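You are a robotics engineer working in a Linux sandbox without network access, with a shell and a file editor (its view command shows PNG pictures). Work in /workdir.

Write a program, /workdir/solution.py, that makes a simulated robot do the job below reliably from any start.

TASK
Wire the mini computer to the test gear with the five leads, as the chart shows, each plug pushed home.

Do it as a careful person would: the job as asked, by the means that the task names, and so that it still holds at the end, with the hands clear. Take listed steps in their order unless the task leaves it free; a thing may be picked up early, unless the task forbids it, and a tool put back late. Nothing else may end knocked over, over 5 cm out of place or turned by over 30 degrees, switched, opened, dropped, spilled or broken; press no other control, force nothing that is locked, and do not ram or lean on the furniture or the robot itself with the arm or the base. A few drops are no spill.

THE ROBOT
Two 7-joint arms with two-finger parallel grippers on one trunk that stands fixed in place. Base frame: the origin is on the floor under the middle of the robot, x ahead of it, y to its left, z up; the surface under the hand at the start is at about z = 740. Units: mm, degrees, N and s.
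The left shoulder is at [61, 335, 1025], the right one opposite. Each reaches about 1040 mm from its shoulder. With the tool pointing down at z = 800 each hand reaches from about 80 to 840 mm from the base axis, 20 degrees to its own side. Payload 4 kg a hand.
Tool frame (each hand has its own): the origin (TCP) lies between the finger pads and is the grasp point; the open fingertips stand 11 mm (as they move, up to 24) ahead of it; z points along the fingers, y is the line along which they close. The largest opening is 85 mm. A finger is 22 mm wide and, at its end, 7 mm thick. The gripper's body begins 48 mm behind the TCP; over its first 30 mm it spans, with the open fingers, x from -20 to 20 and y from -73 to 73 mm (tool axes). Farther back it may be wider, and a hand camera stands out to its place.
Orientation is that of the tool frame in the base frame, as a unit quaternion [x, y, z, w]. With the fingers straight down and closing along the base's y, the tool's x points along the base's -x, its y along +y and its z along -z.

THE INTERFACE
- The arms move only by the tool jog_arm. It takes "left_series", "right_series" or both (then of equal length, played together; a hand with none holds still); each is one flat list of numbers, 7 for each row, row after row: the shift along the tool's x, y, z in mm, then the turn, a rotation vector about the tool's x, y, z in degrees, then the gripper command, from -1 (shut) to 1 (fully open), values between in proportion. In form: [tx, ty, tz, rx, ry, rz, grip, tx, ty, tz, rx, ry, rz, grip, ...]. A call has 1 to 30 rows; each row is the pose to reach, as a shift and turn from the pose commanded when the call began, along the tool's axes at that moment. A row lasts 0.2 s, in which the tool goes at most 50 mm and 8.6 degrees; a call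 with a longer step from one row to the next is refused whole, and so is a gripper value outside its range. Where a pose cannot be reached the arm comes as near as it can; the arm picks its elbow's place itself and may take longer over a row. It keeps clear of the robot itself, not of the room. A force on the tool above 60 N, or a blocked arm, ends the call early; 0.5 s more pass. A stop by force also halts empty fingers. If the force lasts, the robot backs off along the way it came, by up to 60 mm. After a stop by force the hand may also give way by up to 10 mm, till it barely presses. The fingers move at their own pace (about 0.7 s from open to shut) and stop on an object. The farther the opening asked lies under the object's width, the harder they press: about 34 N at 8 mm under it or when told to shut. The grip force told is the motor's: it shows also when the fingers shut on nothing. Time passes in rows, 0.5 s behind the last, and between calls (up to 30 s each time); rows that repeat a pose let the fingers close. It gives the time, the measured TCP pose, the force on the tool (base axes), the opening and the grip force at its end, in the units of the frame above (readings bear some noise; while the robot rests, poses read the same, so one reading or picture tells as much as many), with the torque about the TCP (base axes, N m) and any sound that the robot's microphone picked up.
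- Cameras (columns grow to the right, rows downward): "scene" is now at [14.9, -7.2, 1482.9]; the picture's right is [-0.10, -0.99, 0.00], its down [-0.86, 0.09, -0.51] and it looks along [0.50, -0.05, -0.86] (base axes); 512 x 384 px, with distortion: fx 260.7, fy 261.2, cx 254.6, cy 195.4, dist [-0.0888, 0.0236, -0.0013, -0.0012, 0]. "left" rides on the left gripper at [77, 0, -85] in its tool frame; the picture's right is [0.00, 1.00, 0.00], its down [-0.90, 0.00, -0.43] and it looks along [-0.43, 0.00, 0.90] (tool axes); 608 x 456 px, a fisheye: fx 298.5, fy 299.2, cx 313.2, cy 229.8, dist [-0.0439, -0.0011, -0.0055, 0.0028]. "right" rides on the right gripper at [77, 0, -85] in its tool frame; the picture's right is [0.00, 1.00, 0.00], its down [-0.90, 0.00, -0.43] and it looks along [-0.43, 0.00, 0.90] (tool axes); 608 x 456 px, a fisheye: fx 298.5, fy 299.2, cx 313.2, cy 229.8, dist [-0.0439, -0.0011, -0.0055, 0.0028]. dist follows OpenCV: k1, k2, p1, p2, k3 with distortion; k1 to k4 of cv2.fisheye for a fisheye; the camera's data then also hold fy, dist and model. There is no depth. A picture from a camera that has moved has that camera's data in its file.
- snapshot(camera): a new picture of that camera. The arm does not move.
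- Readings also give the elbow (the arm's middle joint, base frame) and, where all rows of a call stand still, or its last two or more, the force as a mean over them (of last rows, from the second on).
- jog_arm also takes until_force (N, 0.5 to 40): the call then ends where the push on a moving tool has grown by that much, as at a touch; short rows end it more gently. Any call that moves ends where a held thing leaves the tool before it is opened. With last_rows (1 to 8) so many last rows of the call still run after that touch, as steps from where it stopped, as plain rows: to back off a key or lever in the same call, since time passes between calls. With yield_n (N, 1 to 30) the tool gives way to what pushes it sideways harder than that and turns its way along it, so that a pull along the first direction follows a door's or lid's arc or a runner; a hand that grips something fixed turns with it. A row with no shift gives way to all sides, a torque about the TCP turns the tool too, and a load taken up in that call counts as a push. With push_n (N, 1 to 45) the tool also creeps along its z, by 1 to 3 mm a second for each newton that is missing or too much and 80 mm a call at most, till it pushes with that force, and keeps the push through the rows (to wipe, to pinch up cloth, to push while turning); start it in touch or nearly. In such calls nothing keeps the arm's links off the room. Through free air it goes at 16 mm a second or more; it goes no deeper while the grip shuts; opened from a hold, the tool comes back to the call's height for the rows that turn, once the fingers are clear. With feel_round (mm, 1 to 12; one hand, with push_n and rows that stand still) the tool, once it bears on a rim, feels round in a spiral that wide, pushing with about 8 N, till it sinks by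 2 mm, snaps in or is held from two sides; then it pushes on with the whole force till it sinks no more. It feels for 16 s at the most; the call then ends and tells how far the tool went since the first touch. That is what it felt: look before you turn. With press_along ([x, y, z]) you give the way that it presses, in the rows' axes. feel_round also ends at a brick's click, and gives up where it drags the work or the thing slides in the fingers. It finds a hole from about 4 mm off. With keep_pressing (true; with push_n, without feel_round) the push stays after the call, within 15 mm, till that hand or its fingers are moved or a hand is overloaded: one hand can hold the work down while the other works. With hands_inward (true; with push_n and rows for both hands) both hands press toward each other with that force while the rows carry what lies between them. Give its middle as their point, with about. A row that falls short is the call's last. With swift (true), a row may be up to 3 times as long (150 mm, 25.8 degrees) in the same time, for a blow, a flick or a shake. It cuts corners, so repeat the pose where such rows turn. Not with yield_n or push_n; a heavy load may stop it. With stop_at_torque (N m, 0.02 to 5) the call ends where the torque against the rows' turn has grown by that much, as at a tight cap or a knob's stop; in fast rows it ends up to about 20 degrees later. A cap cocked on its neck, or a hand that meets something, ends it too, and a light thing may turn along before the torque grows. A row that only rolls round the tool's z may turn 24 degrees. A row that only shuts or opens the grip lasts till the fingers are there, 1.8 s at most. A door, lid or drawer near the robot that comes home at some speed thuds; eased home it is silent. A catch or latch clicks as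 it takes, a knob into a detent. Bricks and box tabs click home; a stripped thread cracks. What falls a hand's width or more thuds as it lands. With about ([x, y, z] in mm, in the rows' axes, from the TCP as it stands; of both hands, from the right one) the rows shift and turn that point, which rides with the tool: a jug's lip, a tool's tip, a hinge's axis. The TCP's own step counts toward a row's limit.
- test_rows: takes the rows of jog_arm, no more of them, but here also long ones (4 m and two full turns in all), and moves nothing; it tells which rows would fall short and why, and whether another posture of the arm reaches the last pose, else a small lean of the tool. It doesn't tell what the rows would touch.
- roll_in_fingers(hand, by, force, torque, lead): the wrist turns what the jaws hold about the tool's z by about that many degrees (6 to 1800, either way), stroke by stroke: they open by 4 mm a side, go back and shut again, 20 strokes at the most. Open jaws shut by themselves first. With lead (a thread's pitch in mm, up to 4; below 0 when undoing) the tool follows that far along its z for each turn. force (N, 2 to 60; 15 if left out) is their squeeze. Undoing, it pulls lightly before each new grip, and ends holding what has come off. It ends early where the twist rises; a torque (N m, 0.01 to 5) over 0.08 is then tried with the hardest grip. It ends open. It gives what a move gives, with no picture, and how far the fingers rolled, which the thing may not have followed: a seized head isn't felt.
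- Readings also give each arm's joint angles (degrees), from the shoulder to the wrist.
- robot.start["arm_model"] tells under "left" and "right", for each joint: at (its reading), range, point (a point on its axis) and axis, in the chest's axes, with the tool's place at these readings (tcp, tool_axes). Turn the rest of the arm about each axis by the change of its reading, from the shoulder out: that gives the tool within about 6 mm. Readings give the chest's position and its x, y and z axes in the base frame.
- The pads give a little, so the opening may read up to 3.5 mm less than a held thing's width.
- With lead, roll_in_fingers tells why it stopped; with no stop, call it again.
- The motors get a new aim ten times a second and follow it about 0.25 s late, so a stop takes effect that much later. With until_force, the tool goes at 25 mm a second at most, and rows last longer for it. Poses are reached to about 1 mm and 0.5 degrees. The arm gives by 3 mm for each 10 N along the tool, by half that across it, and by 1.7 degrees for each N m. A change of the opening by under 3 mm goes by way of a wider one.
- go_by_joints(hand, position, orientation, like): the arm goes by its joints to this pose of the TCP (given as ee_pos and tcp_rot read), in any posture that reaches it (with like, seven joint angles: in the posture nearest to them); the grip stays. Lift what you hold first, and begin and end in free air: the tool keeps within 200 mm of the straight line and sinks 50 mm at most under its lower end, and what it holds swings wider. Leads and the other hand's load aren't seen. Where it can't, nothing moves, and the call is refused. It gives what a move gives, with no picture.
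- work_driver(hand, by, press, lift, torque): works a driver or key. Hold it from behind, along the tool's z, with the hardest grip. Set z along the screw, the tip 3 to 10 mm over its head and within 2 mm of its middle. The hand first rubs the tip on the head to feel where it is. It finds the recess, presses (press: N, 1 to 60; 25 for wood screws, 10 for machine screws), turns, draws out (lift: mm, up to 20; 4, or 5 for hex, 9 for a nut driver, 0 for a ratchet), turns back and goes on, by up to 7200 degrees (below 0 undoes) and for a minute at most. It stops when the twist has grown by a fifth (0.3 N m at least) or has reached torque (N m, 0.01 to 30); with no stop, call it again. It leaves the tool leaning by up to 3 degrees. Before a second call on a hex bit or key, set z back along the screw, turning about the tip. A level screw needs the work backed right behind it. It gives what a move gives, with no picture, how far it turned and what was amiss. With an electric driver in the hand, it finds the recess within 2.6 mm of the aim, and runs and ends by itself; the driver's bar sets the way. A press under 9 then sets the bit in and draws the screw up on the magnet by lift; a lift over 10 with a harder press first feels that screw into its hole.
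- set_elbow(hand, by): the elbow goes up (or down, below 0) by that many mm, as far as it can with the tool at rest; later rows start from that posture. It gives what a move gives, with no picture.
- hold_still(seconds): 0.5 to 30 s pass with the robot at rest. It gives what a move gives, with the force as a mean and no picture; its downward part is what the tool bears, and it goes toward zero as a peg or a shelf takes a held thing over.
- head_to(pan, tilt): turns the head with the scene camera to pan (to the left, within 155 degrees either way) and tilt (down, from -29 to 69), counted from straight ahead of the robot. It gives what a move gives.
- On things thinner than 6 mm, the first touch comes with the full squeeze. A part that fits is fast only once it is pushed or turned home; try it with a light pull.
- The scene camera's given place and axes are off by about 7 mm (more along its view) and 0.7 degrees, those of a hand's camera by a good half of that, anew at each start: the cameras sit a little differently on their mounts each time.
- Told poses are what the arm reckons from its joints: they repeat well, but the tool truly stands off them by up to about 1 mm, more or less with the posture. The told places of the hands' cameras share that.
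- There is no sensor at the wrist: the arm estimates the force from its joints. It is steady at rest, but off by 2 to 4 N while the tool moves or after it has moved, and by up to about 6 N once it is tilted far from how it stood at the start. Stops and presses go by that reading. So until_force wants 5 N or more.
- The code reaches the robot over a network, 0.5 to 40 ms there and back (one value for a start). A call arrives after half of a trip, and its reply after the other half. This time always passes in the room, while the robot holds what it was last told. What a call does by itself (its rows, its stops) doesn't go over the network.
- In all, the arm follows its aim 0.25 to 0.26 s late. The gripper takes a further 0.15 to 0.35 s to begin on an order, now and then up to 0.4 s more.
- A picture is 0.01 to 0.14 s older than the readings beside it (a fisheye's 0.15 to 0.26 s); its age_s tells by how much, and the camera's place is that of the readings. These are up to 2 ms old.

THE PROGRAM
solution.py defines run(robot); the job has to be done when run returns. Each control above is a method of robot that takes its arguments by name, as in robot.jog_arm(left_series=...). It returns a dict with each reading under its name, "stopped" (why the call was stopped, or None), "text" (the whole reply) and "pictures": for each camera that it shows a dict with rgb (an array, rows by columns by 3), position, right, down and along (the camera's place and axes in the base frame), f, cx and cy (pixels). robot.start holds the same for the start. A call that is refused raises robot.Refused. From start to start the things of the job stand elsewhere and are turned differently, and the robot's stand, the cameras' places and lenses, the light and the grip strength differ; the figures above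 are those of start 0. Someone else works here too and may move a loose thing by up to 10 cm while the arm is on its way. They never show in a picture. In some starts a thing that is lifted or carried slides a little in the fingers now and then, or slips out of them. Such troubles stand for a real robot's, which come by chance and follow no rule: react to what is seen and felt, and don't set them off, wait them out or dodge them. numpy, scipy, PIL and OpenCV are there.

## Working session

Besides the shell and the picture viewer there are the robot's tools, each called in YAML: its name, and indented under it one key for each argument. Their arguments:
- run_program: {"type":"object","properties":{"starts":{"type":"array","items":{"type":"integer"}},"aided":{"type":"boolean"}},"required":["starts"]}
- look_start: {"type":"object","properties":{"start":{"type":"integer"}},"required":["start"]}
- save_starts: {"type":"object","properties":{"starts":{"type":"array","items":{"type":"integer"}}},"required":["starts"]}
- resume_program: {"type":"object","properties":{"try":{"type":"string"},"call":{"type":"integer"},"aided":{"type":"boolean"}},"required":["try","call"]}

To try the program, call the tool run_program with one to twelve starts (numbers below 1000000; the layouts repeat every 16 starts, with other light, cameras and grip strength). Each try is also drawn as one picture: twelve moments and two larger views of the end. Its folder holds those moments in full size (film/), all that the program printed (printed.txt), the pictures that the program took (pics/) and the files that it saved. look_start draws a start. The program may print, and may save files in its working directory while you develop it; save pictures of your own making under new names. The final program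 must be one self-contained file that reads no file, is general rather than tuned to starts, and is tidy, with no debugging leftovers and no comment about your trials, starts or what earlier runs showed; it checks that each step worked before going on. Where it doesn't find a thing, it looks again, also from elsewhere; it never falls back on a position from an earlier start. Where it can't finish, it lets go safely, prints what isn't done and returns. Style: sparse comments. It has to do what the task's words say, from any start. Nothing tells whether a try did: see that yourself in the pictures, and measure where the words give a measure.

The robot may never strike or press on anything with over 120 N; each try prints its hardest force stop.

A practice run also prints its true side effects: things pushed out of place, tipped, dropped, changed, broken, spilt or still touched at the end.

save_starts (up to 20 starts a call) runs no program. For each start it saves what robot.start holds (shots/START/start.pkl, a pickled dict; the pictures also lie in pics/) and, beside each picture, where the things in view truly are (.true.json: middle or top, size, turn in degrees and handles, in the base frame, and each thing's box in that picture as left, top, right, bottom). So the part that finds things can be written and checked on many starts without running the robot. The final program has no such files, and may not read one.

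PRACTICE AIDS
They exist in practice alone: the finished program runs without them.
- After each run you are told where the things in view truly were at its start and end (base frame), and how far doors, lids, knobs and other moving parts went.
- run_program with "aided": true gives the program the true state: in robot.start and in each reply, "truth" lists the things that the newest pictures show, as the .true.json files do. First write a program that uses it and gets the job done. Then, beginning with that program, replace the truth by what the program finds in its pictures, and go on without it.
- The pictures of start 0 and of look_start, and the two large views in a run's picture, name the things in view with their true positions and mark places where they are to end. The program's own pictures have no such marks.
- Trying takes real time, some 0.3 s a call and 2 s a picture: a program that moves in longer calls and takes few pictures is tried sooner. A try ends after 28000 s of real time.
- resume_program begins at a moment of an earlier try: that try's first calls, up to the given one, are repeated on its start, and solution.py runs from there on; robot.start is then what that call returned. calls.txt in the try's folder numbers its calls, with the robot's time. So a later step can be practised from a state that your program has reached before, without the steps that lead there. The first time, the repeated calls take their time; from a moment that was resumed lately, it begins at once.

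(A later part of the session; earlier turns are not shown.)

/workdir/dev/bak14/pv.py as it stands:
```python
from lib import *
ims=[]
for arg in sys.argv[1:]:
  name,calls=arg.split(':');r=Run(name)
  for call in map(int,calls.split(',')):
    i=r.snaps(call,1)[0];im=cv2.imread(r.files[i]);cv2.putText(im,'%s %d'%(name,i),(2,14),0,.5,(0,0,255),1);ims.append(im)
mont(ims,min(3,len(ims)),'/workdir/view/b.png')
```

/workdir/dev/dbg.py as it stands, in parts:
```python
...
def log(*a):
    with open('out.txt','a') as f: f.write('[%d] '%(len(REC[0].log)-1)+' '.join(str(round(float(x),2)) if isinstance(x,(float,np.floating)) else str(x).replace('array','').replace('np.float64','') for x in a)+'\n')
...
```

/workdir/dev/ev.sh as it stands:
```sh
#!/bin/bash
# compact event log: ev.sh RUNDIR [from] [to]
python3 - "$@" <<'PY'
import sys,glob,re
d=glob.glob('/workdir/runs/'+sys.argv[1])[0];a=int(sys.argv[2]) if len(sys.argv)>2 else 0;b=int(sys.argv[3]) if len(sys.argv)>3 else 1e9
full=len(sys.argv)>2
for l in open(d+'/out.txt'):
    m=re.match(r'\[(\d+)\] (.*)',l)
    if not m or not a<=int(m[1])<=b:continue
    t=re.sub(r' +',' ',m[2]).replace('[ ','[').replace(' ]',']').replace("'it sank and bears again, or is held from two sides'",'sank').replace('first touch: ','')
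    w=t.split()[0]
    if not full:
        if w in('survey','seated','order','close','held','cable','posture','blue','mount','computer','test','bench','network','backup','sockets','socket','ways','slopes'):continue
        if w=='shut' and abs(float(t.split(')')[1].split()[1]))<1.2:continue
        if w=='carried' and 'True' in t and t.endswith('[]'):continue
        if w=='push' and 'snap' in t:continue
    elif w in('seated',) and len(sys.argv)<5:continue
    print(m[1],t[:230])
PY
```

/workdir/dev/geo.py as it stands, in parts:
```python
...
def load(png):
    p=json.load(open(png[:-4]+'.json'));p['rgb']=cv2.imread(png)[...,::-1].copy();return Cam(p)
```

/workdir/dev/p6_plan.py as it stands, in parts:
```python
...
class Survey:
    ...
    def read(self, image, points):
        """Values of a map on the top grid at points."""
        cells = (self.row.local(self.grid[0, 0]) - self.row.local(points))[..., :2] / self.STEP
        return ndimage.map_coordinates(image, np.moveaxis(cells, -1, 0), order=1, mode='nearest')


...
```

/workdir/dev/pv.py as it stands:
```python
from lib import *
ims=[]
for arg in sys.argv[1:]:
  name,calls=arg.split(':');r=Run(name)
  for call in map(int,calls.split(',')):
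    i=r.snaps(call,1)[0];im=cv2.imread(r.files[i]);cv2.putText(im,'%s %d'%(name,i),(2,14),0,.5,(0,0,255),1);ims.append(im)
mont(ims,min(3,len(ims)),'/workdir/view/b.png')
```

run_program:
  starts: [100,101,102,103,104,105,106,107,108,109,110,111]

```text
start 100: the program ran to its end; ended at 867 s after 539 calls; force stops 0; side effects: none; picture: runs/017_start100/film.png
truly, at the start (base frame, mm): black power lead middle [443.0, 109.0, 744.0]; black power plug middle [423.0, 220.0, 745.0], turned 24.0 degrees; black power plug middle [463.0, 238.0, 745.0], turned 24.0 degrees; purple video lead middle [330.0, -13.0, 742.0]; purple video plug middle [249.0, 86.0, 745.0], turned 29.0 degrees; purple video plug middle [288.0, 108.0, 745.0], turned 29.0 degrees; yellow network lead middle [459.0, -123.0, 751.0]; yellow network plug middle [403.0, -20.0, 746.0], turned 36.0 degrees; yellow network plug middle [439.0, 7.0, 746.0], turned 38.0 degrees; blue data lead middle [366.0, -284.0, 742.0]; blue data plug middle [278.0, -191.0, 744.0], turned 34.0 degrees; blue data plug middle [314.0, -167.0, 744.0], turned 34.0 degrees; green sound lead middle [452.0, -221.0, 746.0]; green sound plug middle [431.0, -110.0, 745.0], turned 27.0 degrees; green sound plug middle [449.0, -88.0, 747.0], turned 25.0 degrees; wiring chart middle [690.0, -105.0, 873.0], turned -90.0 degrees
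truly, at the end (base frame, mm): black power lead middle [382.0, 209.0, 756.0]; black power plug middle [469.0, 293.0, 778.0], turned -90.0 degrees; black power plug middle [469.0, 56.0, 778.0], turned -91.0 degrees; purple video lead middle [348.0, 96.0, 759.0]; purple video plug middle [468.0, 175.0, 778.0], turned -90.0 degrees; purple video plug middle [468.0, 18.0, 778.0], turned -90.0 degrees; yellow network lead middle [362.0, -124.0, 771.0]; yellow network plug middle [472.0, -21.0, 778.0], turned -86.0 degrees; yellow network plug middle [473.0, -169.0, 778.0], turned -90.0 degrees; blue data lead middle [364.0, -172.0, 764.0]; blue data plug middle [469.0, -58.0, 778.0], turned -90.0 degrees; blue data plug middle [469.0, -295.0, 778.0], turned 90.0 degrees; green sound lead middle [377.0, -233.0, 767.0]; green sound plug middle [472.0, -96.0, 778.0], turned -90.0 degrees; green sound plug middle [473.0, -392.0, 778.0], turned -90.0 degrees; brown mailer left inner wall middle [445.0, -638.0, 741.0], turned to 0.0 degrees (shut 90.0, open 0.0)
truly, parts that move: brown mailer left inner wall turns from 90 (shut) to 0 (open) degrees: 0 at the start, 0 to 0 on the way, 0 at the end
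All ten plugs are home.

start 101: the program ran to its end; ended at 602 s after 391 calls; force stops 0; side effects: none; picture: runs/017_start101/film.png
truly, at the start (base frame, mm): black power lead middle [423.0, 168.0, 742.0]; black power plug middle [353.0, 276.0, 745.0], turned 23.0 degrees; black power plug middle [393.0, 293.0, 745.0], turned 23.0 degrees; purple video lead middle [273.0, 144.0, 742.0]; purple video plug middle [238.0, 268.0, 745.0], turned 6.0 degrees; purple video plug middle [282.0, 272.0, 745.0], turned 6.0 degrees; yellow network lead middle [326.0, -110.0, 743.0]; yellow network plug middle [340.0, 18.0, 746.0], turned -17.0 degrees; yellow network plug middle [382.0, 9.0, 746.0], turned -18.0 degrees; blue data lead middle [295.0, -174.0, 743.0]; blue data plug middle [240.0, -56.0, 744.0], turned 15.0 degrees; blue data plug middle [273.0, -52.0, 745.0], turned 22.0 degrees; green sound lead middle [389.0, -265.0, 744.0]; green sound plug middle [425.0, -140.0, 745.0], turned 165.0 degrees; green sound plug middle [463.0, -165.0, 745.0], turned 139.0 degrees; wiring chart middle [690.0, -73.0, 873.0], turned -90.0 degrees
truly, at the end (base frame, mm): black power lead middle [369.0, 236.0, 762.0]; black power plug middle [469.0, 343.0, 778.0], turned -90.0 degrees; black power plug middle [469.0, 106.0, 778.0], turned -91.0 degrees; purple video lead middle [356.0, 120.0, 757.0]; purple video plug middle [468.0, 225.0, 778.0], turned -90.0 degrees; purple video plug middle [468.0, 68.0, 778.0], turned -90.0 degrees; yellow network lead middle [404.0, -114.0, 763.0]; yellow network plug middle [473.0, 30.0, 778.0], turned -89.0 degrees; yellow network plug middle [473.0, -119.0, 778.0], turned -90.0 degrees; blue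 data lead middle [363.0, -126.0, 759.0]; blue data plug middle [469.0, -8.0, 778.0], turned -90.0 degrees; blue data plug middle [469.0, -244.0, 779.0], turned -92.0 degrees; green sound lead middle [416.0, -198.0, 763.0]; green sound plug middle [473.0, -46.0, 778.0], turned 90.0 degrees; green sound plug middle [473.0, -342.0, 778.0], turned 90.0 degrees; brown mailer left inner wall middle [445.0, -588.0, 741.0], turned to 0.0 degrees (shut 90.0, open 0.0)
truly, parts that move: brown mailer left inner wall turns from 90 (shut) to 0 (open) degrees: 0 at the start, 0 to 0 on the way, 0 at the end
All ten plugs are home.

start 102: the program ran to its end; ended at 1095 s after 631 calls; force stops 0; side effects: none; picture: runs/017_start102/film.png
truly, at the start (base frame, mm): black power lead middle [466.0, 203.0, 742.0]; black power plug middle [456.0, 331.0, 745.0], turned -5.0 degrees; black power plug middle [500.0, 327.0, 745.0], turned -5.0 degrees; purple video lead middle [352.0, 198.0, 742.0]; purple video plug middle [325.0, 324.0, 745.0], turned 2.0 degrees; purple video plug middle [369.0, 325.0, 745.0], turned 2.0 degrees; yellow network lead middle [464.0, -57.0, 759.0]; yellow network plug middle [445.0, 35.0, 746.0], turned 29.0 degrees; yellow network plug middle [483.0, 56.0, 746.0], turned 29.0 degrees; blue data lead middle [379.0, -197.0, 743.0]; blue data plug middle [375.0, -68.0, 744.0], turned -8.0 degrees; blue data plug middle [419.0, -76.0, 745.0], turned -7.0 degrees; green sound lead middle [496.0, -349.0, 742.0]; green sound plug middle [478.0, -220.0, 745.0], turned -2.0 degrees; green sound plug middle [522.0, -221.0, 745.0], turned -2.0 degrees; wiring chart middle [739.0, 53.0, 873.0], turned -91.0 degrees
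truly, at the end (base frame, mm): black power lead middle [409.0, 211.0, 758.0]; black power plug middle [519.0, 342.0, 778.0], turned -88.0 degrees; black power plug middle [519.0, 106.0, 778.0], turned -90.0 degrees; purple video lead middle [398.0, 145.0, 759.0]; purple video plug middle [518.0, 225.0, 778.0], turned -90.0 degrees; purple video plug middle [518.0, 68.0, 778.0], turned -90.0 degrees; yellow network lead middle [451.0, -21.0, 775.0]; yellow network plug middle [523.0, 30.0, 778.0], turned -90.0 degrees; yellow network plug middle [523.0, -119.0, 778.0], turned -90.0 degrees; blue data lead middle [435.0, -128.0, 762.0]; blue data plug middle [519.0, -245.0, 778.0], turned -90.0 degrees; blue data plug middle [519.0, -8.0, 778.0], turned -89.0 degrees; green sound lead middle [422.0, -194.0, 759.0]; green sound plug middle [522.0, -46.0, 778.0], turned -89.0 degrees; green sound plug middle [523.0, -342.0, 778.0], turned -91.0 degrees; brown mailer left inner wall middle [495.0, -588.0, 741.0], turned to 0.0 degrees (shut 90.0, open 0.0)
truly, parts that move: brown mailer left inner wall turns from 90 (shut) to 0 (open) degrees: 0 at the start, 0 to 0 on the way, 0 at the end
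All ten plugs are home.

start 103: the program ran to its end; ended at 597 s after 386 calls; force stops 0; side effects: none; picture: runs/017_start103/film.png
truly, at the start (base frame, mm): black power lead middle [378.0, 271.0, 742.0]; black power plug middle [417.0, 395.0, 745.0], turned -33.0 degrees; black power plug middle [454.0, 371.0, 745.0], turned -33.0 degrees; purple video lead middle [275.0, 123.0, 742.0]; purple video plug middle [266.0, 251.0, 745.0], turned -6.0 degrees; purple video plug middle [310.0, 247.0, 745.0], turned -6.0 degrees; yellow network lead middle [424.0, -59.0, 742.0]; yellow network plug middle [363.0, 56.0, 746.0], turned 18.0 degrees; yellow network plug middle [405.0, 70.0, 746.0], turned 18.0 degrees; blue data lead middle [274.0, -247.0, 742.0]; blue data plug middle [246.0, -122.0, 744.0], turned 3.0 degrees; blue data plug middle [290.0, -120.0, 744.0], turned 3.0 degrees; green sound lead middle [438.0, -293.0, 742.0]; green sound plug middle [376.0, -180.0, 745.0], turned 23.0 degrees; green sound plug middle [416.0, -162.0, 745.0], turned 23.0 degrees; wiring chart middle [690.0, -55.0, 873.0], turned -90.0 degrees
truly, at the end (base frame, mm): black power lead middle [359.0, 220.0, 760.0]; black power plug middle [469.0, 343.0, 778.0], turned -90.0 degrees; black power plug middle [469.0, 106.0, 778.0], turned -90.0 degrees; purple video lead middle [348.0, 146.0, 758.0]; purple video plug middle [468.0, 225.0, 778.0], turned -90.0 degrees; purple video plug middle [468.0, 68.0, 778.0], turned -90.0 degrees; yellow network lead middle [362.0, -73.0, 756.0]; yellow network plug middle [473.0, 30.0, 778.0], turned -89.0 degrees; yellow network plug middle [473.0, -118.0, 778.0], turned -91.0 degrees; blue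 data lead middle [376.0, -127.0, 762.0]; blue data plug middle [469.0, -245.0, 778.0], turned -90.0 degrees; blue data plug middle [469.0, -8.0, 778.0], turned -89.0 degrees; green sound lead middle [374.0, -191.0, 760.0]; green sound plug middle [472.0, -46.0, 778.0], turned -90.0 degrees; green sound plug middle [473.0, -342.0, 778.0], turned -90.0 degrees; brown mailer left inner wall middle [445.0, -588.0, 741.0], turned to 0.0 degrees (shut 90.0, open 0.0)
truly, parts that move: brown mailer left inner wall turns from 90 (shut) to 0 (open) degrees: 0 at the start, 0 to 0 on the way, 0 at the end
All ten plugs are home.

start 104: the program ran to its end; ended at 519 s after 335 calls; force stops 0; side effects: none; picture: runs/017_start104/film.png
truly, at the start (base frame, mm): black power lead middle [475.0, 241.0, 742.0]; black power plug middle [457.0, 368.0, 745.0], turned -2.0 degrees; black power plug middle [501.0, 367.0, 745.0], turned -2.0 degrees; purple video lead middle [325.0, -32.0, 742.0]; purple video plug middle [355.0, 92.0, 745.0], turned -22.0 degrees; purple video plug middle [396.0, 75.0, 745.0], turned -22.0 degrees; yellow network lead middle [424.0, -130.0, 743.0]; yellow network plug middle [454.0, -52.0, 747.0], turned 14.0 degrees; yellow network plug middle [496.0, -41.0, 746.0], turned 14.0 degrees; blue data lead middle [304.0, -240.0, 742.0]; blue data plug middle [328.0, -114.0, 744.0], turned -21.0 degrees; blue data plug middle [370.0, -130.0, 744.0], turned -21.0 degrees; green sound lead middle [477.0, -335.0, 742.0]; green sound plug middle [397.0, -236.0, 745.0], turned 36.0 degrees; green sound plug middle [433.0, -210.0, 745.0], turned 36.0 degrees; wiring chart middle [735.0, -122.0, 873.0], turned -90.0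 degrees
truly, at the end (base frame, mm): black power lead middle [408.0, 174.0, 760.0]; black power plug middle [519.0, 293.0, 778.0], turned -90.0 degrees; black power plug middle [519.0, 56.0, 778.0], turned -90.0 degrees; purple video lead middle [398.0, 98.0, 758.0]; purple video plug middle [518.0, 175.0, 778.0], turned -90.0 degrees; purple video plug middle [518.0, 18.0, 778.0], turned -90.0 degrees; yellow network lead middle [432.0, -55.0, 755.0]; yellow network plug middle [523.0, -20.0, 779.0], turned -89.0 degrees; yellow network plug middle [523.0, -169.0, 778.0], turned -90.0 degrees; blue data lead middle [409.0, -177.0, 760.0]; blue data plug middle [519.0, -58.0, 778.0], turned -90.0 degrees; blue data plug middle [519.0, -295.0, 778.0], turned -91.0 degrees; green sound lead middle [423.0, -241.0, 760.0]; green sound plug middle [522.0, -96.0, 778.0], turned -89.0 degrees; green sound plug middle [523.0, -392.0, 778.0], turned -90.0 degrees; brown mailer left inner wall middle [495.0, -638.0, 741.0], turned to 0.0 degrees (shut 90.0, open 0.0)
truly, parts that move: brown mailer left inner wall turns from 90 (shut) to 0 (open) degrees: 0 at the start, 0 to 0 on the way, 0 at the end
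All ten plugs are home.

start 105: the program ran to its end; ended at 502 s after 348 calls; force stops 0; side effects: none; picture: runs/017_start105/film.png
truly, at the start (base frame, mm): black power lead middle [381.0, 260.0, 742.0]; black power plug middle [322.0, 374.0, 745.0], turned 18.0 degrees; black power plug middle [363.0, 387.0, 745.0], turned 18.0 degrees; purple video lead middle [278.0, 97.0, 742.0]; purple video plug middle [251.0, 223.0, 745.0], turned 2.0 degrees; purple video plug middle [295.0, 224.0, 745.0], turned 2.0 degrees; yellow network lead middle [382.0, -30.0, 742.0]; yellow network plug middle [422.0, 94.0, 746.0], turned -28.0 degrees; yellow network plug middle [461.0, 73.0, 746.0], turned -28.0 degrees; blue data lead middle [226.0, -176.0, 742.0]; blue data plug middle [259.0, -52.0, 744.0], turned -25.0 degrees; blue data plug middle [299.0, -71.0, 744.0], turned -25.0 degrees; green sound lead middle [310.0, -304.0, 742.0]; green sound plug middle [328.0, -174.0, 745.0], turned -18.0 degrees; green sound plug middle [370.0, -188.0, 745.0], turned -18.0 degrees; wiring chart middle [690.0, -54.0, 873.0], turned -91.0 degrees
truly, at the end (base frame, mm): black power lead middle [398.0, 193.0, 772.0]; black power plug middle [469.0, 343.0, 778.0], turned -89.0 degrees; black power plug middle [469.0, 106.0, 779.0], turned -90.0 degrees; purple video lead middle [366.0, 124.0, 771.0]; purple video plug middle [468.0, 225.0, 778.0], turned -90.0 degrees; purple video plug middle [468.0, 68.0, 776.0], turned -90.0 degrees; yellow network lead middle [376.0, -3.0, 760.0]; yellow network plug middle [473.0, 30.0, 778.0], turned -90.0 degrees; yellow network plug middle [473.0, -119.0, 778.0], turned -90.0 degrees; blue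 data lead middle [359.0, -127.0, 760.0]; blue data plug middle [469.0, -8.0, 778.0], turned -90.0 degrees; blue data plug middle [469.0, -245.0, 778.0], turned -90.0 degrees; green sound lead middle [372.0, -194.0, 760.0]; green sound plug middle [472.0, -46.0, 778.0], turned -90.0 degrees; green sound plug middle [473.0, -342.0, 778.0], turned -90.0 degrees; brown mailer left inner wall middle [445.0, -588.0, 741.0], turned to 0.0 degrees (shut 90.0, open 0.0)
truly, parts that move: brown mailer left inner wall turns from 90 (shut) to 0 (open) degrees: 0 at the start, 0 to 0 on the way, 0 at the end
All ten plugs are home.

start 106: the program ran to its end; ended at 808 s after 496 calls; force stops 0; side effects: none; picture: runs/017_start106/film.png
truly, at the start (base frame, mm): black power lead middle [375.0, 255.0, 742.0]; black power plug middle [432.0, 370.0, 745.0], turned -36.0 degrees; black power plug middle [467.0, 345.0, 745.0], turned -36.0 degrees; purple video lead middle [331.0, 31.0, 742.0]; purple video plug middle [255.0, 133.0, 745.0], turned 27.0 degrees; purple video plug middle [294.0, 153.0, 745.0], turned 27.0 degrees; yellow network lead middle [441.0, -27.0, 750.0]; yellow network plug middle [430.0, 86.0, 746.0], turned 11.0 degrees; yellow network plug middle [473.0, 95.0, 746.0], turned 11.0 degrees; blue data lead middle [263.0, -252.0, 742.0]; blue data plug middle [296.0, -128.0, 744.0], turned -25.0 degrees; blue data plug middle [336.0, -146.0, 744.0], turned -25.0 degrees; green sound lead middle [449.0, -229.0, 742.0]; green sound plug middle [424.0, -100.0, 745.0], turned 1.0 degrees; green sound plug middle [468.0, -99.0, 745.0], turned 2.0 degrees; wiring chart middle [690.0, -55.0, 873.0], turned -90.0 degrees
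truly, at the end (base frame, mm): black power lead middle [368.0, 196.0, 758.0]; black power plug middle [469.0, 343.0, 778.0], turned -89.0 degrees; black power plug middle [469.0, 106.0, 778.0], turned -90.0 degrees; purple video lead middle [347.0, 144.0, 758.0]; purple video plug middle [467.0, 225.0, 777.0], turned -90.0 degrees; purple video plug middle [468.0, 68.0, 777.0], turned -90.0 degrees; yellow network lead middle [369.0, 2.0, 759.0]; yellow network plug middle [472.0, 30.0, 778.0], turned -91.0 degrees; yellow network plug middle [473.0, -119.0, 778.0], turned -91.0 degrees; blue data lead middle [358.0, -123.0, 761.0]; blue data plug middle [469.0, -8.0, 778.0], turned -90.0 degrees; blue data plug middle [469.0, -245.0, 778.0], turned -90.0 degrees; green sound lead middle [381.0, -199.0, 765.0]; green sound plug middle [473.0, -46.0, 778.0], turned -90.0 degrees; green sound plug middle [473.0, -342.0, 778.0], turned -90.0 degrees; brown mailer left inner wall middle [445.0, -588.0, 741.0], turned to 0.0 degrees (shut 90.0, open 0.0)
truly, parts that move: brown mailer left inner wall turns from 90 (shut) to 0 (open) degrees: 0 at the start, 0 to 0 on the way, 0 at the end; brown mailer left front ear turns from 90 (shut) to 0 (open) degrees: -0 at the start, -0 to -0 on the way, -0 at the end
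All ten plugs are home.

start 107: the program ran to its end; ended at 577 s after 385 calls; force stops 0; side effects: none; picture: runs/017_start107/film.png
truly, at the start (base frame, mm): black power lead middle [558.0, 228.0, 742.0]; black power plug middle [524.0, 346.0, 745.0], turned 18.0 degrees; black power plug middle [566.0, 359.0, 745.0], turned 18.0 degrees; purple video lead middle [310.0, 126.0, 741.0]; purple video plug middle [348.0, 248.0, 745.0], turned -27.0 degrees; purple video plug middle [387.0, 228.0, 745.0], turned -27.0 degrees; yellow network lead middle [517.0, -124.0, 742.0]; yellow network plug middle [433.0, -25.0, 746.0], turned 31.0 degrees; yellow network plug middle [470.0, -3.0, 746.0], turned 31.0 degrees; blue data lead middle [339.0, -250.0, 742.0]; blue data plug middle [375.0, -127.0, 744.0], turned -26.0 degrees; blue data plug middle [414.0, -146.0, 744.0], turned -26.0 degrees; green sound lead middle [516.0, -358.0, 742.0]; green sound plug middle [438.0, -256.0, 745.0], turned 32.0 degrees; green sound plug middle [475.0, -232.0, 745.0], turned 32.0 degrees; wiring chart middle [788.0, -129.0, 873.0], turned -90.0 degrees
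truly, at the end (base frame, mm): black power lead middle [463.0, 170.0, 757.0]; black power plug middle [569.0, 293.0, 778.0], turned -89.0 degrees; black power plug middle [569.0, 56.0, 778.0], turned -90.0 degrees; purple video lead middle [448.0, 95.0, 760.0]; purple video plug middle [568.0, 175.0, 778.0], turned -90.0 degrees; purple video plug middle [568.0, 18.0, 778.0], turned -90.0 degrees; yellow network lead middle [462.0, -69.0, 761.0]; yellow network plug middle [573.0, -20.0, 778.0], turned -90.0 degrees; yellow network plug middle [573.0, -169.0, 778.0], turned -90.0 degrees; blue data lead middle [459.0, -177.0, 760.0]; blue data plug middle [569.0, -58.0, 778.0], turned -90.0 degrees; blue data plug middle [569.0, -295.0, 778.0], turned -90.0 degrees; green sound lead middle [474.0, -240.0, 761.0]; green sound plug middle [573.0, -96.0, 778.0], turned -90.0 degrees; green sound plug middle [573.0, -392.0, 778.0], turned -90.0 degrees; brown mailer left inner wall middle [545.0, -638.0, 741.0], turned to 0.0 degrees (shut 90.0, open 0.0)
truly, parts that move: brown mailer left inner wall turns from 90 (shut) to 0 (open) degrees: 0 at the start, 0 to 0 on the way, 0 at the end; brown mailer left wall top turns from 90 (shut) to 0 (open) degrees: 0 at the start, 0 to 0 on the way, 0 at the end
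All ten plugs are home.

start 108: the program ran to its end; ended at 618 s after 392 calls; force stops 0; side effects: none; picture: runs/017_start108/film.png
truly, at the start (base frame, mm): black power lead middle [438.0, 248.0, 742.0]; black power plug middle [380.0, 355.0, 745.0], turned 30.0 degrees; black power plug middle [419.0, 377.0, 745.0], turned 30.0 degrees; purple video lead middle [336.0, 149.0, 742.0]; purple video plug middle [321.0, 276.0, 745.0], turned -3.0 degrees; purple video plug middle [365.0, 274.0, 745.0], turned -3.0 degrees; yellow network lead middle [404.0, -61.0, 742.0]; yellow network plug middle [409.0, 69.0, 746.0], turned -12.0 degrees; yellow network plug middle [452.0, 60.0, 746.0], turned -12.0 degrees; blue data lead middle [294.0, -177.0, 742.0]; blue data plug middle [258.0, -54.0, 744.0], turned 7.0 degrees; blue data plug middle [301.0, -49.0, 744.0], turned 7.0 degrees; green sound lead middle [348.0, -336.0, 742.0]; green sound plug middle [335.0, -206.0, 745.0], turned -4.0 degrees; green sound plug middle [379.0, -209.0, 745.0], turned -4.0 degrees; wiring chart middle [690.0, -55.0, 873.0], turned -90.0 degrees
truly, at the end (base frame, mm): black power lead middle [357.0, 231.0, 759.0]; black power plug middle [469.0, 343.0, 778.0], turned -90.0 degrees; black power plug middle [469.0, 106.0, 778.0], turned -90.0 degrees; purple video lead middle [350.0, 144.0, 753.0]; purple video plug middle [468.0, 225.0, 778.0], turned -90.0 degrees; purple video plug middle [467.0, 68.0, 776.0], turned -89.0 degrees; yellow network lead middle [379.0, 7.0, 759.0]; yellow network plug middle [472.0, 31.0, 778.0], turned -93.0 degrees; yellow network plug middle [473.0, -118.0, 778.0], turned -90.0 degrees; blue data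 lead middle [359.0, -127.0, 761.0]; blue data plug middle [469.0, -8.0, 779.0], turned -89.0 degrees; blue data plug middle [469.0, -245.0, 778.0], turned -90.0 degrees; green sound lead middle [372.0, -193.0, 760.0]; green sound plug middle [472.0, -46.0, 778.0], turned -90.0 degrees; green sound plug middle [473.0, -342.0, 778.0], turned -90.0 degrees; brown mailer left inner wall middle [445.0, -588.0, 741.0], turned to 0.0 degrees (shut 90.0, open 0.0)
truly, parts that move: brown mailer left inner wall turns from 90 (shut) to 0 (open) degrees: 0 at the start, 0 to 0 on the way, 0 at the end
All ten plugs are home.

start 109: the program ran to its end; ended at 758 s after 442 calls; force stops 0; side effects: none; picture: runs/017_start109/film.png
truly, at the start (base frame, mm): black power lead middle [315.0, 229.0, 742.0]; black power plug middle [295.0, 357.0, 745.0], turned -31.0 degrees; black power plug middle [333.0, 334.0, 745.0], turned -31.0 degrees; purple video lead middle [242.0, 92.0, 742.0]; purple video plug middle [252.0, 220.0, 745.0], turned -14.0 degrees; purple video plug middle [295.0, 209.0, 745.0], turned -14.0 degrees; yellow network lead middle [404.0, -40.0, 742.0]; yellow network plug middle [408.0, 87.0, 746.0], turned -5.0 degrees; yellow network plug middle [452.0, 83.0, 746.0], turned -5.0 degrees; blue data lead middle [284.0, -236.0, 742.0]; blue data plug middle [251.0, -112.0, 744.0], turned 5.0 degrees; blue data plug middle [295.0, -108.0, 744.0], turned 5.0 degrees; green sound lead middle [411.0, -219.0, 742.0]; green sound plug middle [433.0, -90.0, 745.0], turned -19.0 degrees; green sound plug middle [475.0, -105.0, 745.0], turned -19.0 degrees; wiring chart middle [690.0, -55.0, 873.0], turned -90.0 degrees
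truly, at the end (base frame, mm): black power lead middle [424.0, 206.0, 763.0]; black power plug middle [469.0, 106.0, 778.0], turned -89.0 degrees; black power plug middle [469.0, 343.0, 778.0], turned -91.0 degrees; purple video lead middle [360.0, 132.0, 756.0]; purple video plug middle [468.0, 225.0, 778.0], turned -90.0 degrees; purple video plug middle [468.0, 68.0, 778.0], turned -90.0 degrees; yellow network lead middle [361.0, -12.0, 755.0]; yellow network plug middle [473.0, 30.0, 778.0], turned -90.0 degrees; yellow network plug middle [473.0, -119.0, 778.0], turned -90.0 degrees; blue data lead middle [358.0, -127.0, 760.0]; blue data plug middle [468.0, -8.0, 778.0], turned -90.0 degrees; blue data plug middle [469.0, -245.0, 778.0], turned -90.0 degrees; green sound lead middle [372.0, -194.0, 759.0]; green sound plug middle [472.0, -46.0, 778.0], turned -90.0 degrees; green sound plug middle [472.0, -342.0, 778.0], turned -90.0 degrees; brown mailer left inner wall middle [445.0, -588.0, 741.0], turned to 0.0 degrees (shut 90.0, open 0.0)
truly, parts that move: brown mailer left inner wall turns from 90 (shut) to 0 (open) degrees: 0 at the start, 0 to 0 on the way, 0 at the end; brown mailer left wall top turns from 90 (shut) to 0 (open) degrees: 0 at the start, 0 to 0 on the way, 0 at the end
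All ten plugs are home.

start 110: the program ran to its end; ended at 593 s after 377 calls; force stops 0; side effects: none; picture: runs/017_start110/film.png
truly, at the start (base frame, mm): black power lead middle [452.0, 283.0, 742.0]; black power plug middle [439.0, 411.0, 745.0], turned -25.0 degrees; black power plug middle [479.0, 392.0, 745.0], turned -25.0 degrees; purple video lead middle [385.0, 177.0, 742.0]; purple video plug middle [359.0, 302.0, 745.0], turned 2.0 degrees; purple video plug middle [403.0, 304.0, 745.0], turned 2.0 degrees; yellow network lead middle [535.0, 55.0, 742.0]; yellow network plug middle [482.0, 174.0, 746.0], turned 14.0 degrees; yellow network plug middle [524.0, 185.0, 746.0], turned 14.0 degrees; blue data lead middle [370.0, -144.0, 742.0]; blue data plug middle [368.0, -16.0, 744.0], turned -9.0 degrees; blue data plug middle [411.0, -23.0, 744.0], turned -9.0 degrees; green sound lead middle [515.0, -183.0, 742.0]; green sound plug middle [509.0, -52.0, 745.0], turned -7.0 degrees; green sound plug middle [553.0, -57.0, 745.0], turned -7.0 degrees; wiring chart middle [787.0, 17.0, 873.0], turned -92.0 degrees
truly, at the end (base frame, mm): black power lead middle [460.0, 310.0, 760.0]; black power plug middle [569.0, 443.0, 778.0], turned -90.0 degrees; black power plug middle [569.0, 206.0, 778.0], turned -90.0 degrees; purple video lead middle [451.0, 232.0, 757.0]; purple video plug middle [568.0, 325.0, 778.0], turned -89.0 degrees; purple video plug middle [568.0, 168.0, 778.0], turned -90.0 degrees; yellow network lead middle [530.0, 20.0, 758.0]; yellow network plug middle [573.0, 130.0, 778.0], turned -90.0 degrees; yellow network plug middle [573.0, -19.0, 778.0], turned -90.0 degrees; blue data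 lead middle [459.0, -27.0, 760.0]; blue data plug middle [569.0, 92.0, 778.0], turned -90.0 degrees; blue data plug middle [569.0, -145.0, 778.0], turned -90.0 degrees; green sound lead middle [472.0, -96.0, 757.0]; green sound plug middle [572.0, 54.0, 778.0], turned -90.0 degrees; green sound plug middle [572.0, -242.0, 778.0], turned -90.0 degrees; brown mailer left inner wall middle [545.0, -488.0, 741.0], turned to 0.0 degrees (shut 90.0, open 0.0)
truly, parts that move: brown mailer left front ear turns from 90 (shut) to 0 (open) degrees: -0 at the start, -0 to -0 on the way, -0 at the end; brown mailer left inner wall turns from 90 (shut) to 0 (open) degrees: 0 at the start, 0 to 0 on the way, 0 at the end
All ten plugs are home.

start 111: the program ran to its end; ended at 579 s after 362 calls; force stops 0; side effects: none; picture: runs/017_start111/film.png
truly, at the start (base frame, mm): black power lead middle [385.0, 151.0, 749.0]; black power plug middle [324.0, 236.0, 745.0], turned -15.0 degrees; black power plug middle [367.0, 222.0, 745.0], turned -17.0 degrees; purple video lead middle [273.0, 28.0, 754.0]; purple video plug middle [236.0, 146.0, 745.0], turned 2.0 degrees; purple video plug middle [280.0, 148.0, 745.0], turned 2.0 degrees; yellow network lead middle [334.0, -47.0, 742.0]; yellow network plug middle [335.0, 85.0, 746.0], turned -17.0 degrees; yellow network plug middle [377.0, 72.0, 747.0], turned -17.0 degrees; blue data lead middle [250.0, -194.0, 742.0]; blue data plug middle [252.0, -66.0, 744.0], turned -11.0 degrees; blue data plug middle [295.0, -74.0, 744.0], turned -11.0 degrees; green sound lead middle [408.0, -254.0, 742.0]; green sound plug middle [425.0, -124.0, 745.0], turned -17.0 degrees; green sound plug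 middle [467.0, -137.0, 745.0], turned -17.0 degrees; wiring chart middle [690.0, -105.0, 873.0], turned -90.0 degrees
truly, at the end (base frame, mm): black power lead middle [423.0, 160.0, 764.0]; black power plug middle [469.0, 56.0, 779.0], turned -91.0 degrees; black power plug middle [469.0, 293.0, 778.0], turned -90.0 degrees; purple video lead middle [350.0, 85.0, 766.0]; purple video plug middle [468.0, 175.0, 778.0], turned -90.0 degrees; purple video plug middle [468.0, 18.0, 778.0], turned -90.0 degrees; yellow network lead middle [391.0, -140.0, 759.0]; yellow network plug middle [473.0, -20.0, 778.0], turned -90.0 degrees; yellow network plug middle [473.0, -169.0, 778.0], turned -90.0 degrees; blue data lead middle [376.0, -190.0, 757.0]; blue data plug middle [469.0, -58.0, 778.0], turned -90.0 degrees; blue data plug middle [469.0, -295.0, 778.0], turned -90.0 degrees; green sound lead middle [397.0, -244.0, 758.0]; green sound plug middle [473.0, -392.0, 778.0], turned -90.0 degrees; green sound plug middle [473.0, -96.0, 778.0], turned -90.0 degrees; brown mailer left inner wall middle [445.0, -638.0, 741.0], turned to 0.0 degrees (shut 90.0, open 0.0)
truly, parts that move: brown mailer left inner wall turns from 90 (shut) to 0 (open) degrees: 0 at the start, 0 to 0 on the way, 0 at the end
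All ten plugs are home.
```

```bash
cd /workdir; for s in 100 102 106 109; do echo == $s; dev/ev.sh 017_start$s | grep -v -E "drawn True|pinched [1-7]" | cut -c1-110; done; grep -l -E "FAILED|TOUCH|STUCK|gone|refused" runs/017*/out.txt
```

```text
== 100
39 PULL sound right 7.08 45 [455. -310.] [370. -420.] [(([432., -207.]), 75), (([417., -226.]), 75)]
47  pinched 0.3
59 PULL sound right 18.23 45 [439. -311.] [284. -385.] [(([410., -192.]), 62), (([390., -225.]), 62)]
79 PULL power left 31.14 45 [422. 14.] [245. -29.] [(([411., 139.]), 50), (([370., 121.]), 50)]
98 PLUG computer POWER left [418. 112. 745.] 75
124 PLUG bench supply MINI left [340. 140. 745.] 74
150 PULL power left SWING 38.18 35 [292. 212.] [404. 269.] []
169 PULL power left SWING 38.5 35 [328. 209.] [406. 243.] []
189 PLUG network switch TEST right [424. -56. 747.] 96
214 PLUG computer NET right [389. -85. 746.] 89
240 PULL video left 35.43 19.0 [304. 140.] [273. 142.] [(([272., 176.]), 91)]
259 PLUG computer VIDEO left [331. 162. 745.] 94
289 PLUG test screen VIDEO left [275. 151. 746.] 78
315 PULL sound right 34.5 19.0 [360. -151.] [365. -197.] [(([397., -198.]), -2)]
334 PLUG test speaker INPUT right [385. -186. 745.] -6
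360 PLUG computer SOUND right [429. -87. 745.] 56
385 PLUG computer USB right [277. -191. 744.] 117
411 PULL net right SWING 35.52 35 [342. -183.] [424. -210.] []
421 PULL net right SWING 24.86 35 [356. -171.] [431. -193.] []
431 PULL sound right SWING 40.58 35 [312. -222.] [381. -266.] []
450 PULL sound right SWING 28.78 35 [354. -262.] [463. -283.] []
460 PULL usb right 34.68 19.0 [292. -151.] [265. -157.] [(([270., -190.]), -82)]
480 PLUG backup drive USB right [290. -193. 745.] -67
498  FAILED
512 PLUG backup drive USB right [292. -211. 744.] -159
== 102
36 PLUG network switch TEST right [484. 54. 746.] 118
61 PLUG computer NET left [460. -28. 747.] 106
77  push 14 0 [8.3 1. 2.5] [-0.9 0.9 -0.3] ['[5.0, 1.2, 2.1]', sank]
78  push 22 0 [9.3 0.7 2.7] [-21.4 6.1 7.] []
79  push 16 6 [9. 0.4 -0.5] [-16.3 3.1 3.6] []
91 PULL power left 32.58 45 [455. 112.] [327. 28.] [(([451., 218.]), 62), (([408., 223.]), 62)]
110 PLUG computer POWER left [464. 202. 745.] 62
138 PLUG bench supply MINI left [395. 226. 745.] 49
164 PULL power left SWING 36.9 35 [347. 253.] [423. 189.] []
183 PULL power left SWING 36.87 35 [355. 219.] [401. 183.] []
202 PLUG computer VIDEO left [369. 326. 745.] 92
227 PLUG test screen VIDEO left [326. 306. 746.] 80
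253 PULL sound right -20.0 40 [473. -324.] [393. -350.] []
261  pinched 0.7
273 PULL sound right -20.0 40 [475. -282.] [395. -342.] []
285  pinched 0.0
296 PULL sound right -20.0 40 [469. -362.] [389. -350.] []
304  pinched 0.0
316 PULL sound right -20.0 40 [475. -240.] [395. -180.] []
335 PULL sound right -20.0 40 [475. -255.] [395. -315.] []
355 PLUG computer SOUND right [390. -259. 745.] 99
373  push 14 0 [10.5 -0.8 -0.1] [-3.4 -1. 0.] ['[4.6, -0.2, -0.2]', sank]
385 PULL sound right 28.28 25.0 [472. -224.] [409. -308.] [(([438., -351.]), -57)]
406 PLUG test speaker INPUT right [441. -348. 745.] -59
435 PULL usb right 25.09 25.0 [437. -45.] [394. -34.] [(([399., 18.]), 84)]
454 PLUG backup drive USB right [367. 24. 744.] 82
482 PLUG computer USB right [406. 1. 744.] 85
494 PLUG computer USB right [406. 1. 744.] 85
506 PULL usb right 30.4 31.0 [401. -72.] [363. -71.] [(([355., 1.]), 96)]
525 PULL net left SWING 25.05 35 [389. 21.] [462. 52.] []
530  landed on something True [2.6 -0.8 6.5] [-0.3 2.8 13.4]
539 PLUG computer USB left [403. 24. 745.] 84
555 PLUG computer USB left [403. 23. 745.] 85
568 PULL usb right 28.0 37.0 [395. -68.] [363. -66.] [(([357., 26.]), 94)]
587 PULL usb right 18.23 37.0 [386. -82.] [325. -90.] [(([290., -4.]), 112)]
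606 PLUG computer USB right [310. -8. 744.] 109
== 106
36 PULL sound left 31.48 45 [439. -319.] [234. -359.] [(([404., -197.]), 50), (([360., -198.]), 50)]
59 PULL net right 7.86 45 [424. -105.] [264. -158.] [(([411., -3.]), 50), (([368., -12.]), 50)]
78 PULL power left 31.58 45 [320. 177.] [342. -7.] [(([417., 193.]), 75), (([382., 218.]), 75)]
98 PLUG network switch TEST right [416. -22. 747.] 63
123 PLUG computer NET left [355. 14. 747.] 73
141  push 14 0 [8.9 -1.5 -2.7] [0.2 0.4 0.7] ['[5.6, -1.3, -1.6]', sank]
142  push 22 0 [9.7 -1.7 -2.] [-20. 4.3 8.] []
143  push 16 6 [8.6 -1.6 -4.5] [-19.4 2.3 6.8] []
144  push 16 6 [7.5 -1.8 -6.2] [-19.9 3.4 7.5] []
145  push 16 -9 [9.4 -1.7 -2.3] [-11.8 2.5 5.] []
157 PULL power left 35.8 19.0 [423. 136.] [394. 148.] [(([403., 179.]), 74)]
177 PLUG computer POWER left [403. 182. 745.] 76
203 PLUG bench supply MINI left [348. 184. 745.] 69
233 PLUG computer VIDEO left [296. 141. 746.] 101
248  push 14 0 [7.5 -1.9 -0.1] [-8. 3.4 -11.3] ['[4.5, -1.8, 0.9]']
260 PLUG test screen VIDEO left [254. 130. 746.] 102
286 PLUG test speaker INPUT right [385. -186. 745.] 50
312 PLUG computer SOUND right [341. -177. 745.] 58
337 PULL usb right 32.34 19.0 [282. -157.] [252. -148.] [(([259., -116.]), 77)]
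356 PULL sound right SWING 31.35 35 [326. -220.] [385. -247.] []
375 PULL sound right SWING 36.46 35 [342. -222.] [401. -244.] []
396 PLUG computer USB right [258. -116. 744.] 78
422 PLUG backup drive USB right [362. -148. 744.] -41
437 PLUG backup drive USB right [363. -148. 744.] -41
449 PULL usb right 33.3 22.0 [331. -120.] [269. -145.] [(([276., -187.]), -80)]
468 PLUG backup drive USB right [277. -186. 745.] -80
== 109
36 PULL sound right 31.47 45 [378. -307.] [240. -364.] [(([403., -202.]), 50), (([362., -187.]), 50)]
43  landed on something False [4.7 -2.2 20.7] [0. 0. 0.]
52 PULL sound right 29.26 45 [366. -272.] [241. -327.] [(([403., -202.]), 50), (([362., -188.]), 50)]
71 PULL net right 32.3 45 [379. -131.] [258. -255.] [(([384., -62.]), 62), (([340., -58.]), 62)]
90 PLUG computer VIDEO left [296. 208. 745.] 75
102 PLUG test screen VIDEO left [253. 218. 746.] 75
128 PLUG computer VIDEO left [294. 208. 746.] 75
140 PULL video left 29.8 34.0 [257. 136.] [275. 143.] [(([311., 67.]), -64)]
162 PLUG computer VIDEO left [334. 179. 745.] 50
192 PLUG bench supply MINI left [333. 334. 745.] 62
219 PLUG computer POWER right [283. 380. 746.] 63
249 PLUG network switch TEST right [405. -94. 746.] 67
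274 PLUG computer NET right [375. -47. 746.] 54
299 PLUG test speaker INPUT right [390. -189. 745.] 49
326 PLUG computer SOUND right [358. -169. 745.] 50
352 PULL net right SWING 41.6 35 [262. -60.] [325. 31.] []
371 PULL net right SWING 41.6 35 [277. -17.] [362. 59.] []
391 PLUG backup drive USB right [303. -98. 744.] 99
417 PLUG computer USB right [281. -98. 744.] 74
runs/017_start100/out.txt
runs/017_start110/out.txt
```

```bash
cd /workdir; dev/ev.sh 017_start100 480 540 | grep -v -E "sockets|order"; grep -E -B8 -A3 "FAILED|TOUCH|STUCK|gone|refused" runs/017_start110/out.txt | cut -c1-200 | head -40; dev/ev.sh 017_start109 36 44 | grep -v -E "sockets|order|survey"; cd dev; python3 pv.py 017_start100:486,492,496,511,520,526
```

```text
480 survey t 748.4 usb(290 -193 -67 0.87 [(4.5, 0)])
480  ways [(28, 'backup drive USB', [290.0, -193.0])]
480 PLUG backup drive USB right [290. -193. 745.] -67
487  slopes [41. 34. 36. 41. 36. 29. 39. 49. 45.]
487  close [289.7 -192.8 750.1] -66.18 -29.05 0.8 [(3.0, 16), (4.5, -24)] False 
494  shut (4, 0) 16 0.2 [-3.8 0. 19.5]
495  held [-1.1 -0.2 -0.1] 0.77 0.0 w 17.2 
497  carried True {'until_force': 8} [1.3 -1.3 1.5] []
498  held [-5.3 -0.1 0.1] 0.66 0.0 w 16.8 
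498  FAILED
512 survey t 823.1 usb(292 -211 -159 0.66 [(4.5, 0)])
512  ways [(32, 'backup drive USB', [292.0, -211.0])]
512 PLUG backup drive USB right [292. -211. 744.] -159
517  slopes [65. 58. 61. 63. 59. 52. 46. 46. 41.]
517  close [291.2 -211. 744.4] -158.56 0.0 0.88 [(4.5, 0), (3.0, 0)] False 
522  shut (10, 0) 0 0.7 [-3.9 -0. 23.6]
523  held [-0.9 -0.1 -0.1] 0.87 0.0 w 17.7 
525  carried True {'until_force': np.int64(8)} [0.2 -3.8 2.8] []
526  held [-1.2 -0.1 -0.2] 0.86 0.0 w 17.2 
528  push 14 0 [12.3 0.8 0.5] [-1.4 -1.6 0.9] ['[9.1, 2.0, 0.4]', 'heard: snap', sank]
539 survey t 867.4 
[215] PLUG test speaker INPUT right [ 510. -162.  745.] 51
[219]  slopes [68. 41. 54. 53. 49. 48. 44. 43. 47.]
[219]  close [ 509.8 -163.   744.7] 52.52 0.04 0.98 [(4.5, 0), (3.0, 0)] False 
[224]  shut (10, 0) 0 -0.4 [-3.9  0.  23.7]
[225]  held [-0.9 -0.2 -0.1] 0.98 0.0 w 9.6 
[226]  carried True {} [-0.5 -0.3 -0.8] []
[227]  held [-0.6 -0.1 -0.1] 0.85 0.0 w 9.6 
[229]  push 14 0 [17.4 -3.1  3.6] [-0.4  0.9  4.4] ['first touch: [7.6, -3.4, 3.5]', 'the held thing left the tool']
[230]  FAILED
[241] sockets [[580.5, 205.5], [580.5, 167.5], [580.5, 129.5], [580.5, 91.5], [580.5, 53.5], [580.5, 442.9], [580.5, 324.1], [580.5, -20.7], [578.3, -146.3], [579.4, -242.9]]
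[241] survey t 389.8 usb(411 -25 82 0.82 [(4.5, 0)]) usb(368 -19 81 0.79 [(4.5, 0)]) sound(456 -123 41 0.93 [(4.5, 0)]) sound(575 -247 -1 0.80 [(4.5, 0)])
[241]  seated power(0.7 -1.1 0.68) video(0.9 -1.3 0.69) net(0.2 -1.8 0.61) power(0.5 -0.2 0.61) video(3.0 -1.6 0.85) net(1.1 -0.5 0.60)
36  ways []
36 PULL sound right 31.47 45 [378. -307.] [240. -364.] [(([403., -202.]), 50), (([362., -187.]), 50)]
41  cable 0.74 [-0.2 -0.5 -0.]
43  landed on something False [4.7 -2.2 20.7] [0. 0. 0.]
```

View /workdir/view/b.png

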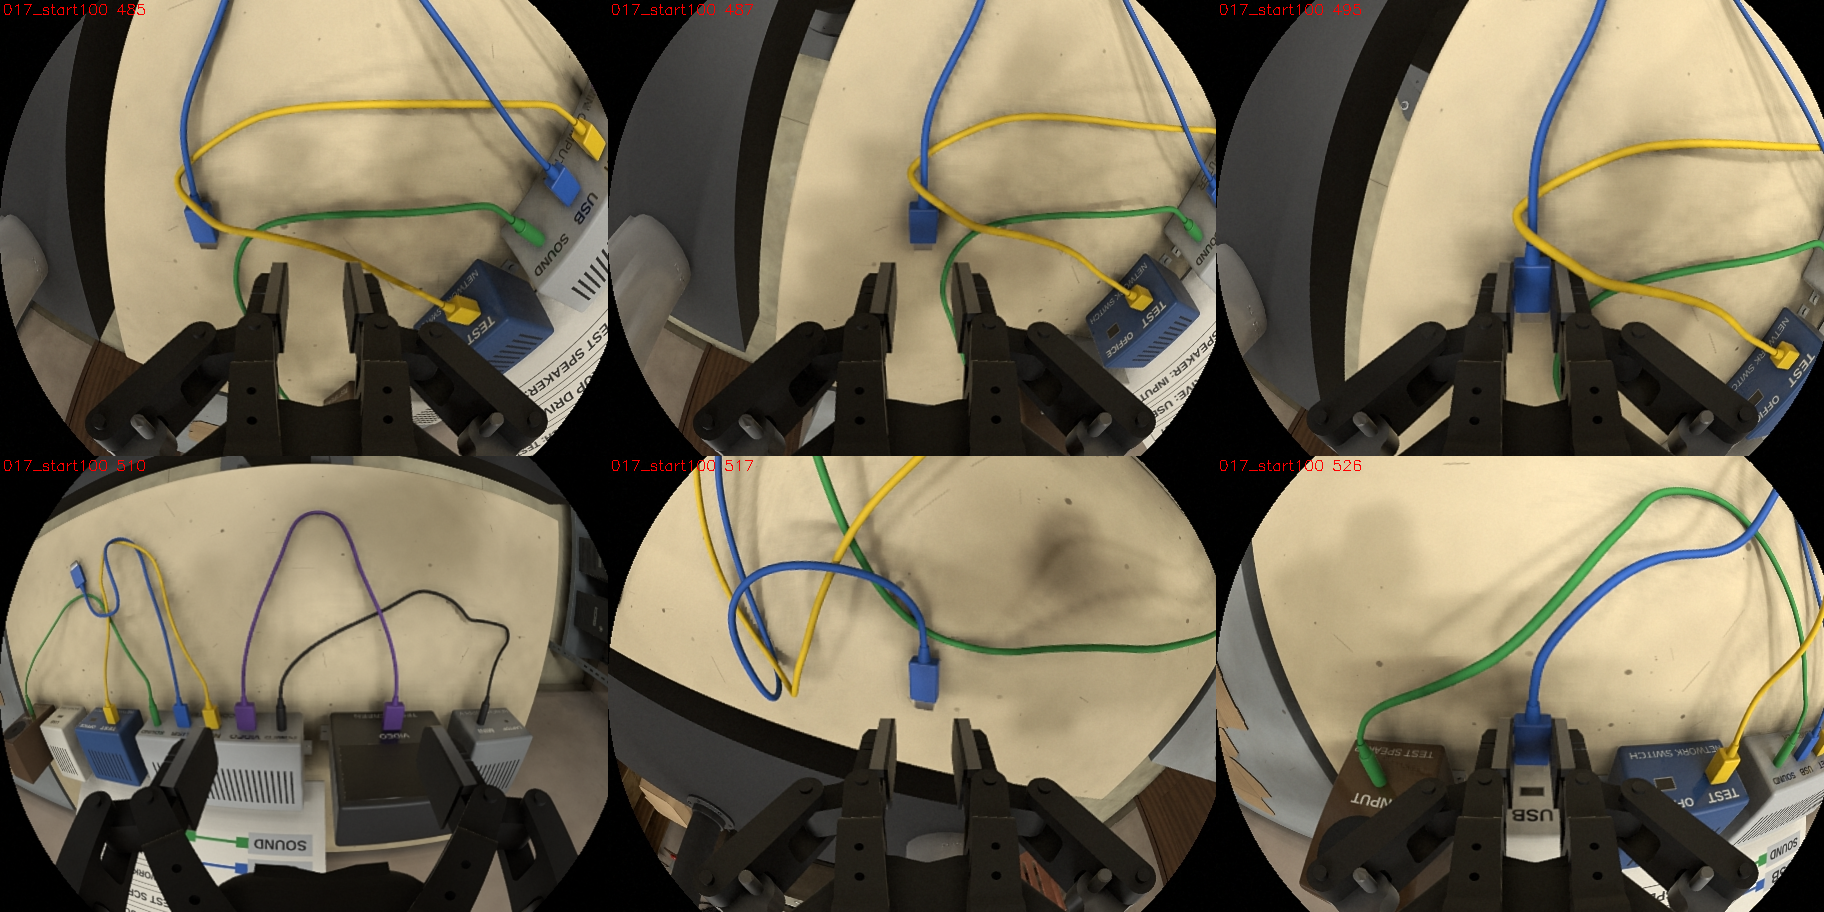

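```bash
cd /workdir; cat > dev/t41.py <<'E'
import glob,re,collections,sys,pickle,numpy as np
rows=[]
for d in sorted(sum([glob.glob('/workdir/runs/%s_*'%r) for r in sys.argv[1:]],[])):
    try: L=open(d+'/out.txt').read().split('\n');log=pickle.load(open(d+'/log.pkl','rb'))
    except: continue
    cur=None
    for l in L:
        if ' PLUG ' in l:
            cur=None
            if 'SOUND' in l or 'INPUT' in l: cur=dict(d=d.split('/')[-1],s='spk' if 'INPUT' in l else 'cmp',side='left' if ' left ' in l else 'right',push=[]);rows.append(cur)
        if cur is None: continue
        m=re.search(r'\[(\d+)\]\s+shut \((.*?)\) (\S+) (\S+)',l)
        if m:
            c=int(m[1]);cur['lean']=m[2];cur['dw']=float(m[4]);cur['f']=log[c-2][2][cur['side']+'_wrist_force'][2];cur['f2']=log[c][2][cur['side']+'_wrist_force'][2];cur['z']=log[c][2][cur['side']+'_ee_pos'][2]
        if ' push ' in l: cur['push'].append(l)
st=collections.defaultdict(list)
for r in rows:
    if not r['push']:continue
    p=r['push'][0];res='ok' if 'snap' in p else 'left' if 'left the' in p else 'jam'
    m=re.search(r'touch: (\[.*?\])',p);lat=np.hypot(*eval(m[1])[1:]) if m else -1
    st[round(r['dw']*5)/5].append((res,lat))
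    if res!='ok' or lat>2.5:print(r['d'],r['s'],r['lean'],r['dw'],r['z'],r['f'],r['f2'],res,m and m[1])
for k in sorted(st):print(k,collections.Counter(x[0] for x in st[k]))
z=[r['z'] for r in rows if r.get('lean')=='10, 0'];print(np.mean(z),np.std(z),np.percentile([r['f2'] for r in rows if 'f2' in r],[10,50,90]))
print(np.percentile([x[1] for v in st.values() for x in v],[25,50,75,90]))
E
python3 dev/t41.py 013 014 015 017
```

```text
013_start2 cmp 10, 0 -0.1 767.2 0.3 0.6 jam [11.1, -2.6, 0.7]
014_start2 cmp 10, 0 -0.1 767.3 0.7 0.6 jam [6.9, -2.5, 1.5]
014_start2 cmp 10, 0 -0.1 766.5 0.3 1.4 jam [7.3, -2.2, 1.6]
014_start4 cmp 10, 0 -0.1 767.4 -1.5 -1.4 jam [4.7, 0.3, -3.9]
015_start5 spk 10, 0 -0.1 767.3 1.7 1.9 jam [8.9, 0.3, 0.5]
015_start6 cmp 10, 0 0.1 766.9 0.5 0.1 jam [6.2, 0.0, 0.6]
015_start7 spk 10, -7 -0.5 768.2 2.2 1.2 left [9.9, 2.9, 4.7]
015_start7 spk 15, -7 -0.8 769.5 0.3 0.6 left None
017_start102 cmp 10, 0 -0.5 767.5 1.9 2.3 jam [4.6, -0.2, -0.2]
017_start110 spk 10, 0 -0.4 767.4 0.4 0.4 left [7.6, -3.4, 3.5]
-0.8 Counter({'left': 1})
-0.4 Counter({'ok': 8, 'left': 2, 'jam': 1})
0.0 Counter({'ok': 69, 'jam': 6})
767.064864864865 0.3923017428130663 [-1.32  0.3   2.  ]
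[0.2        0.3        0.60827625 1.43093693]
```

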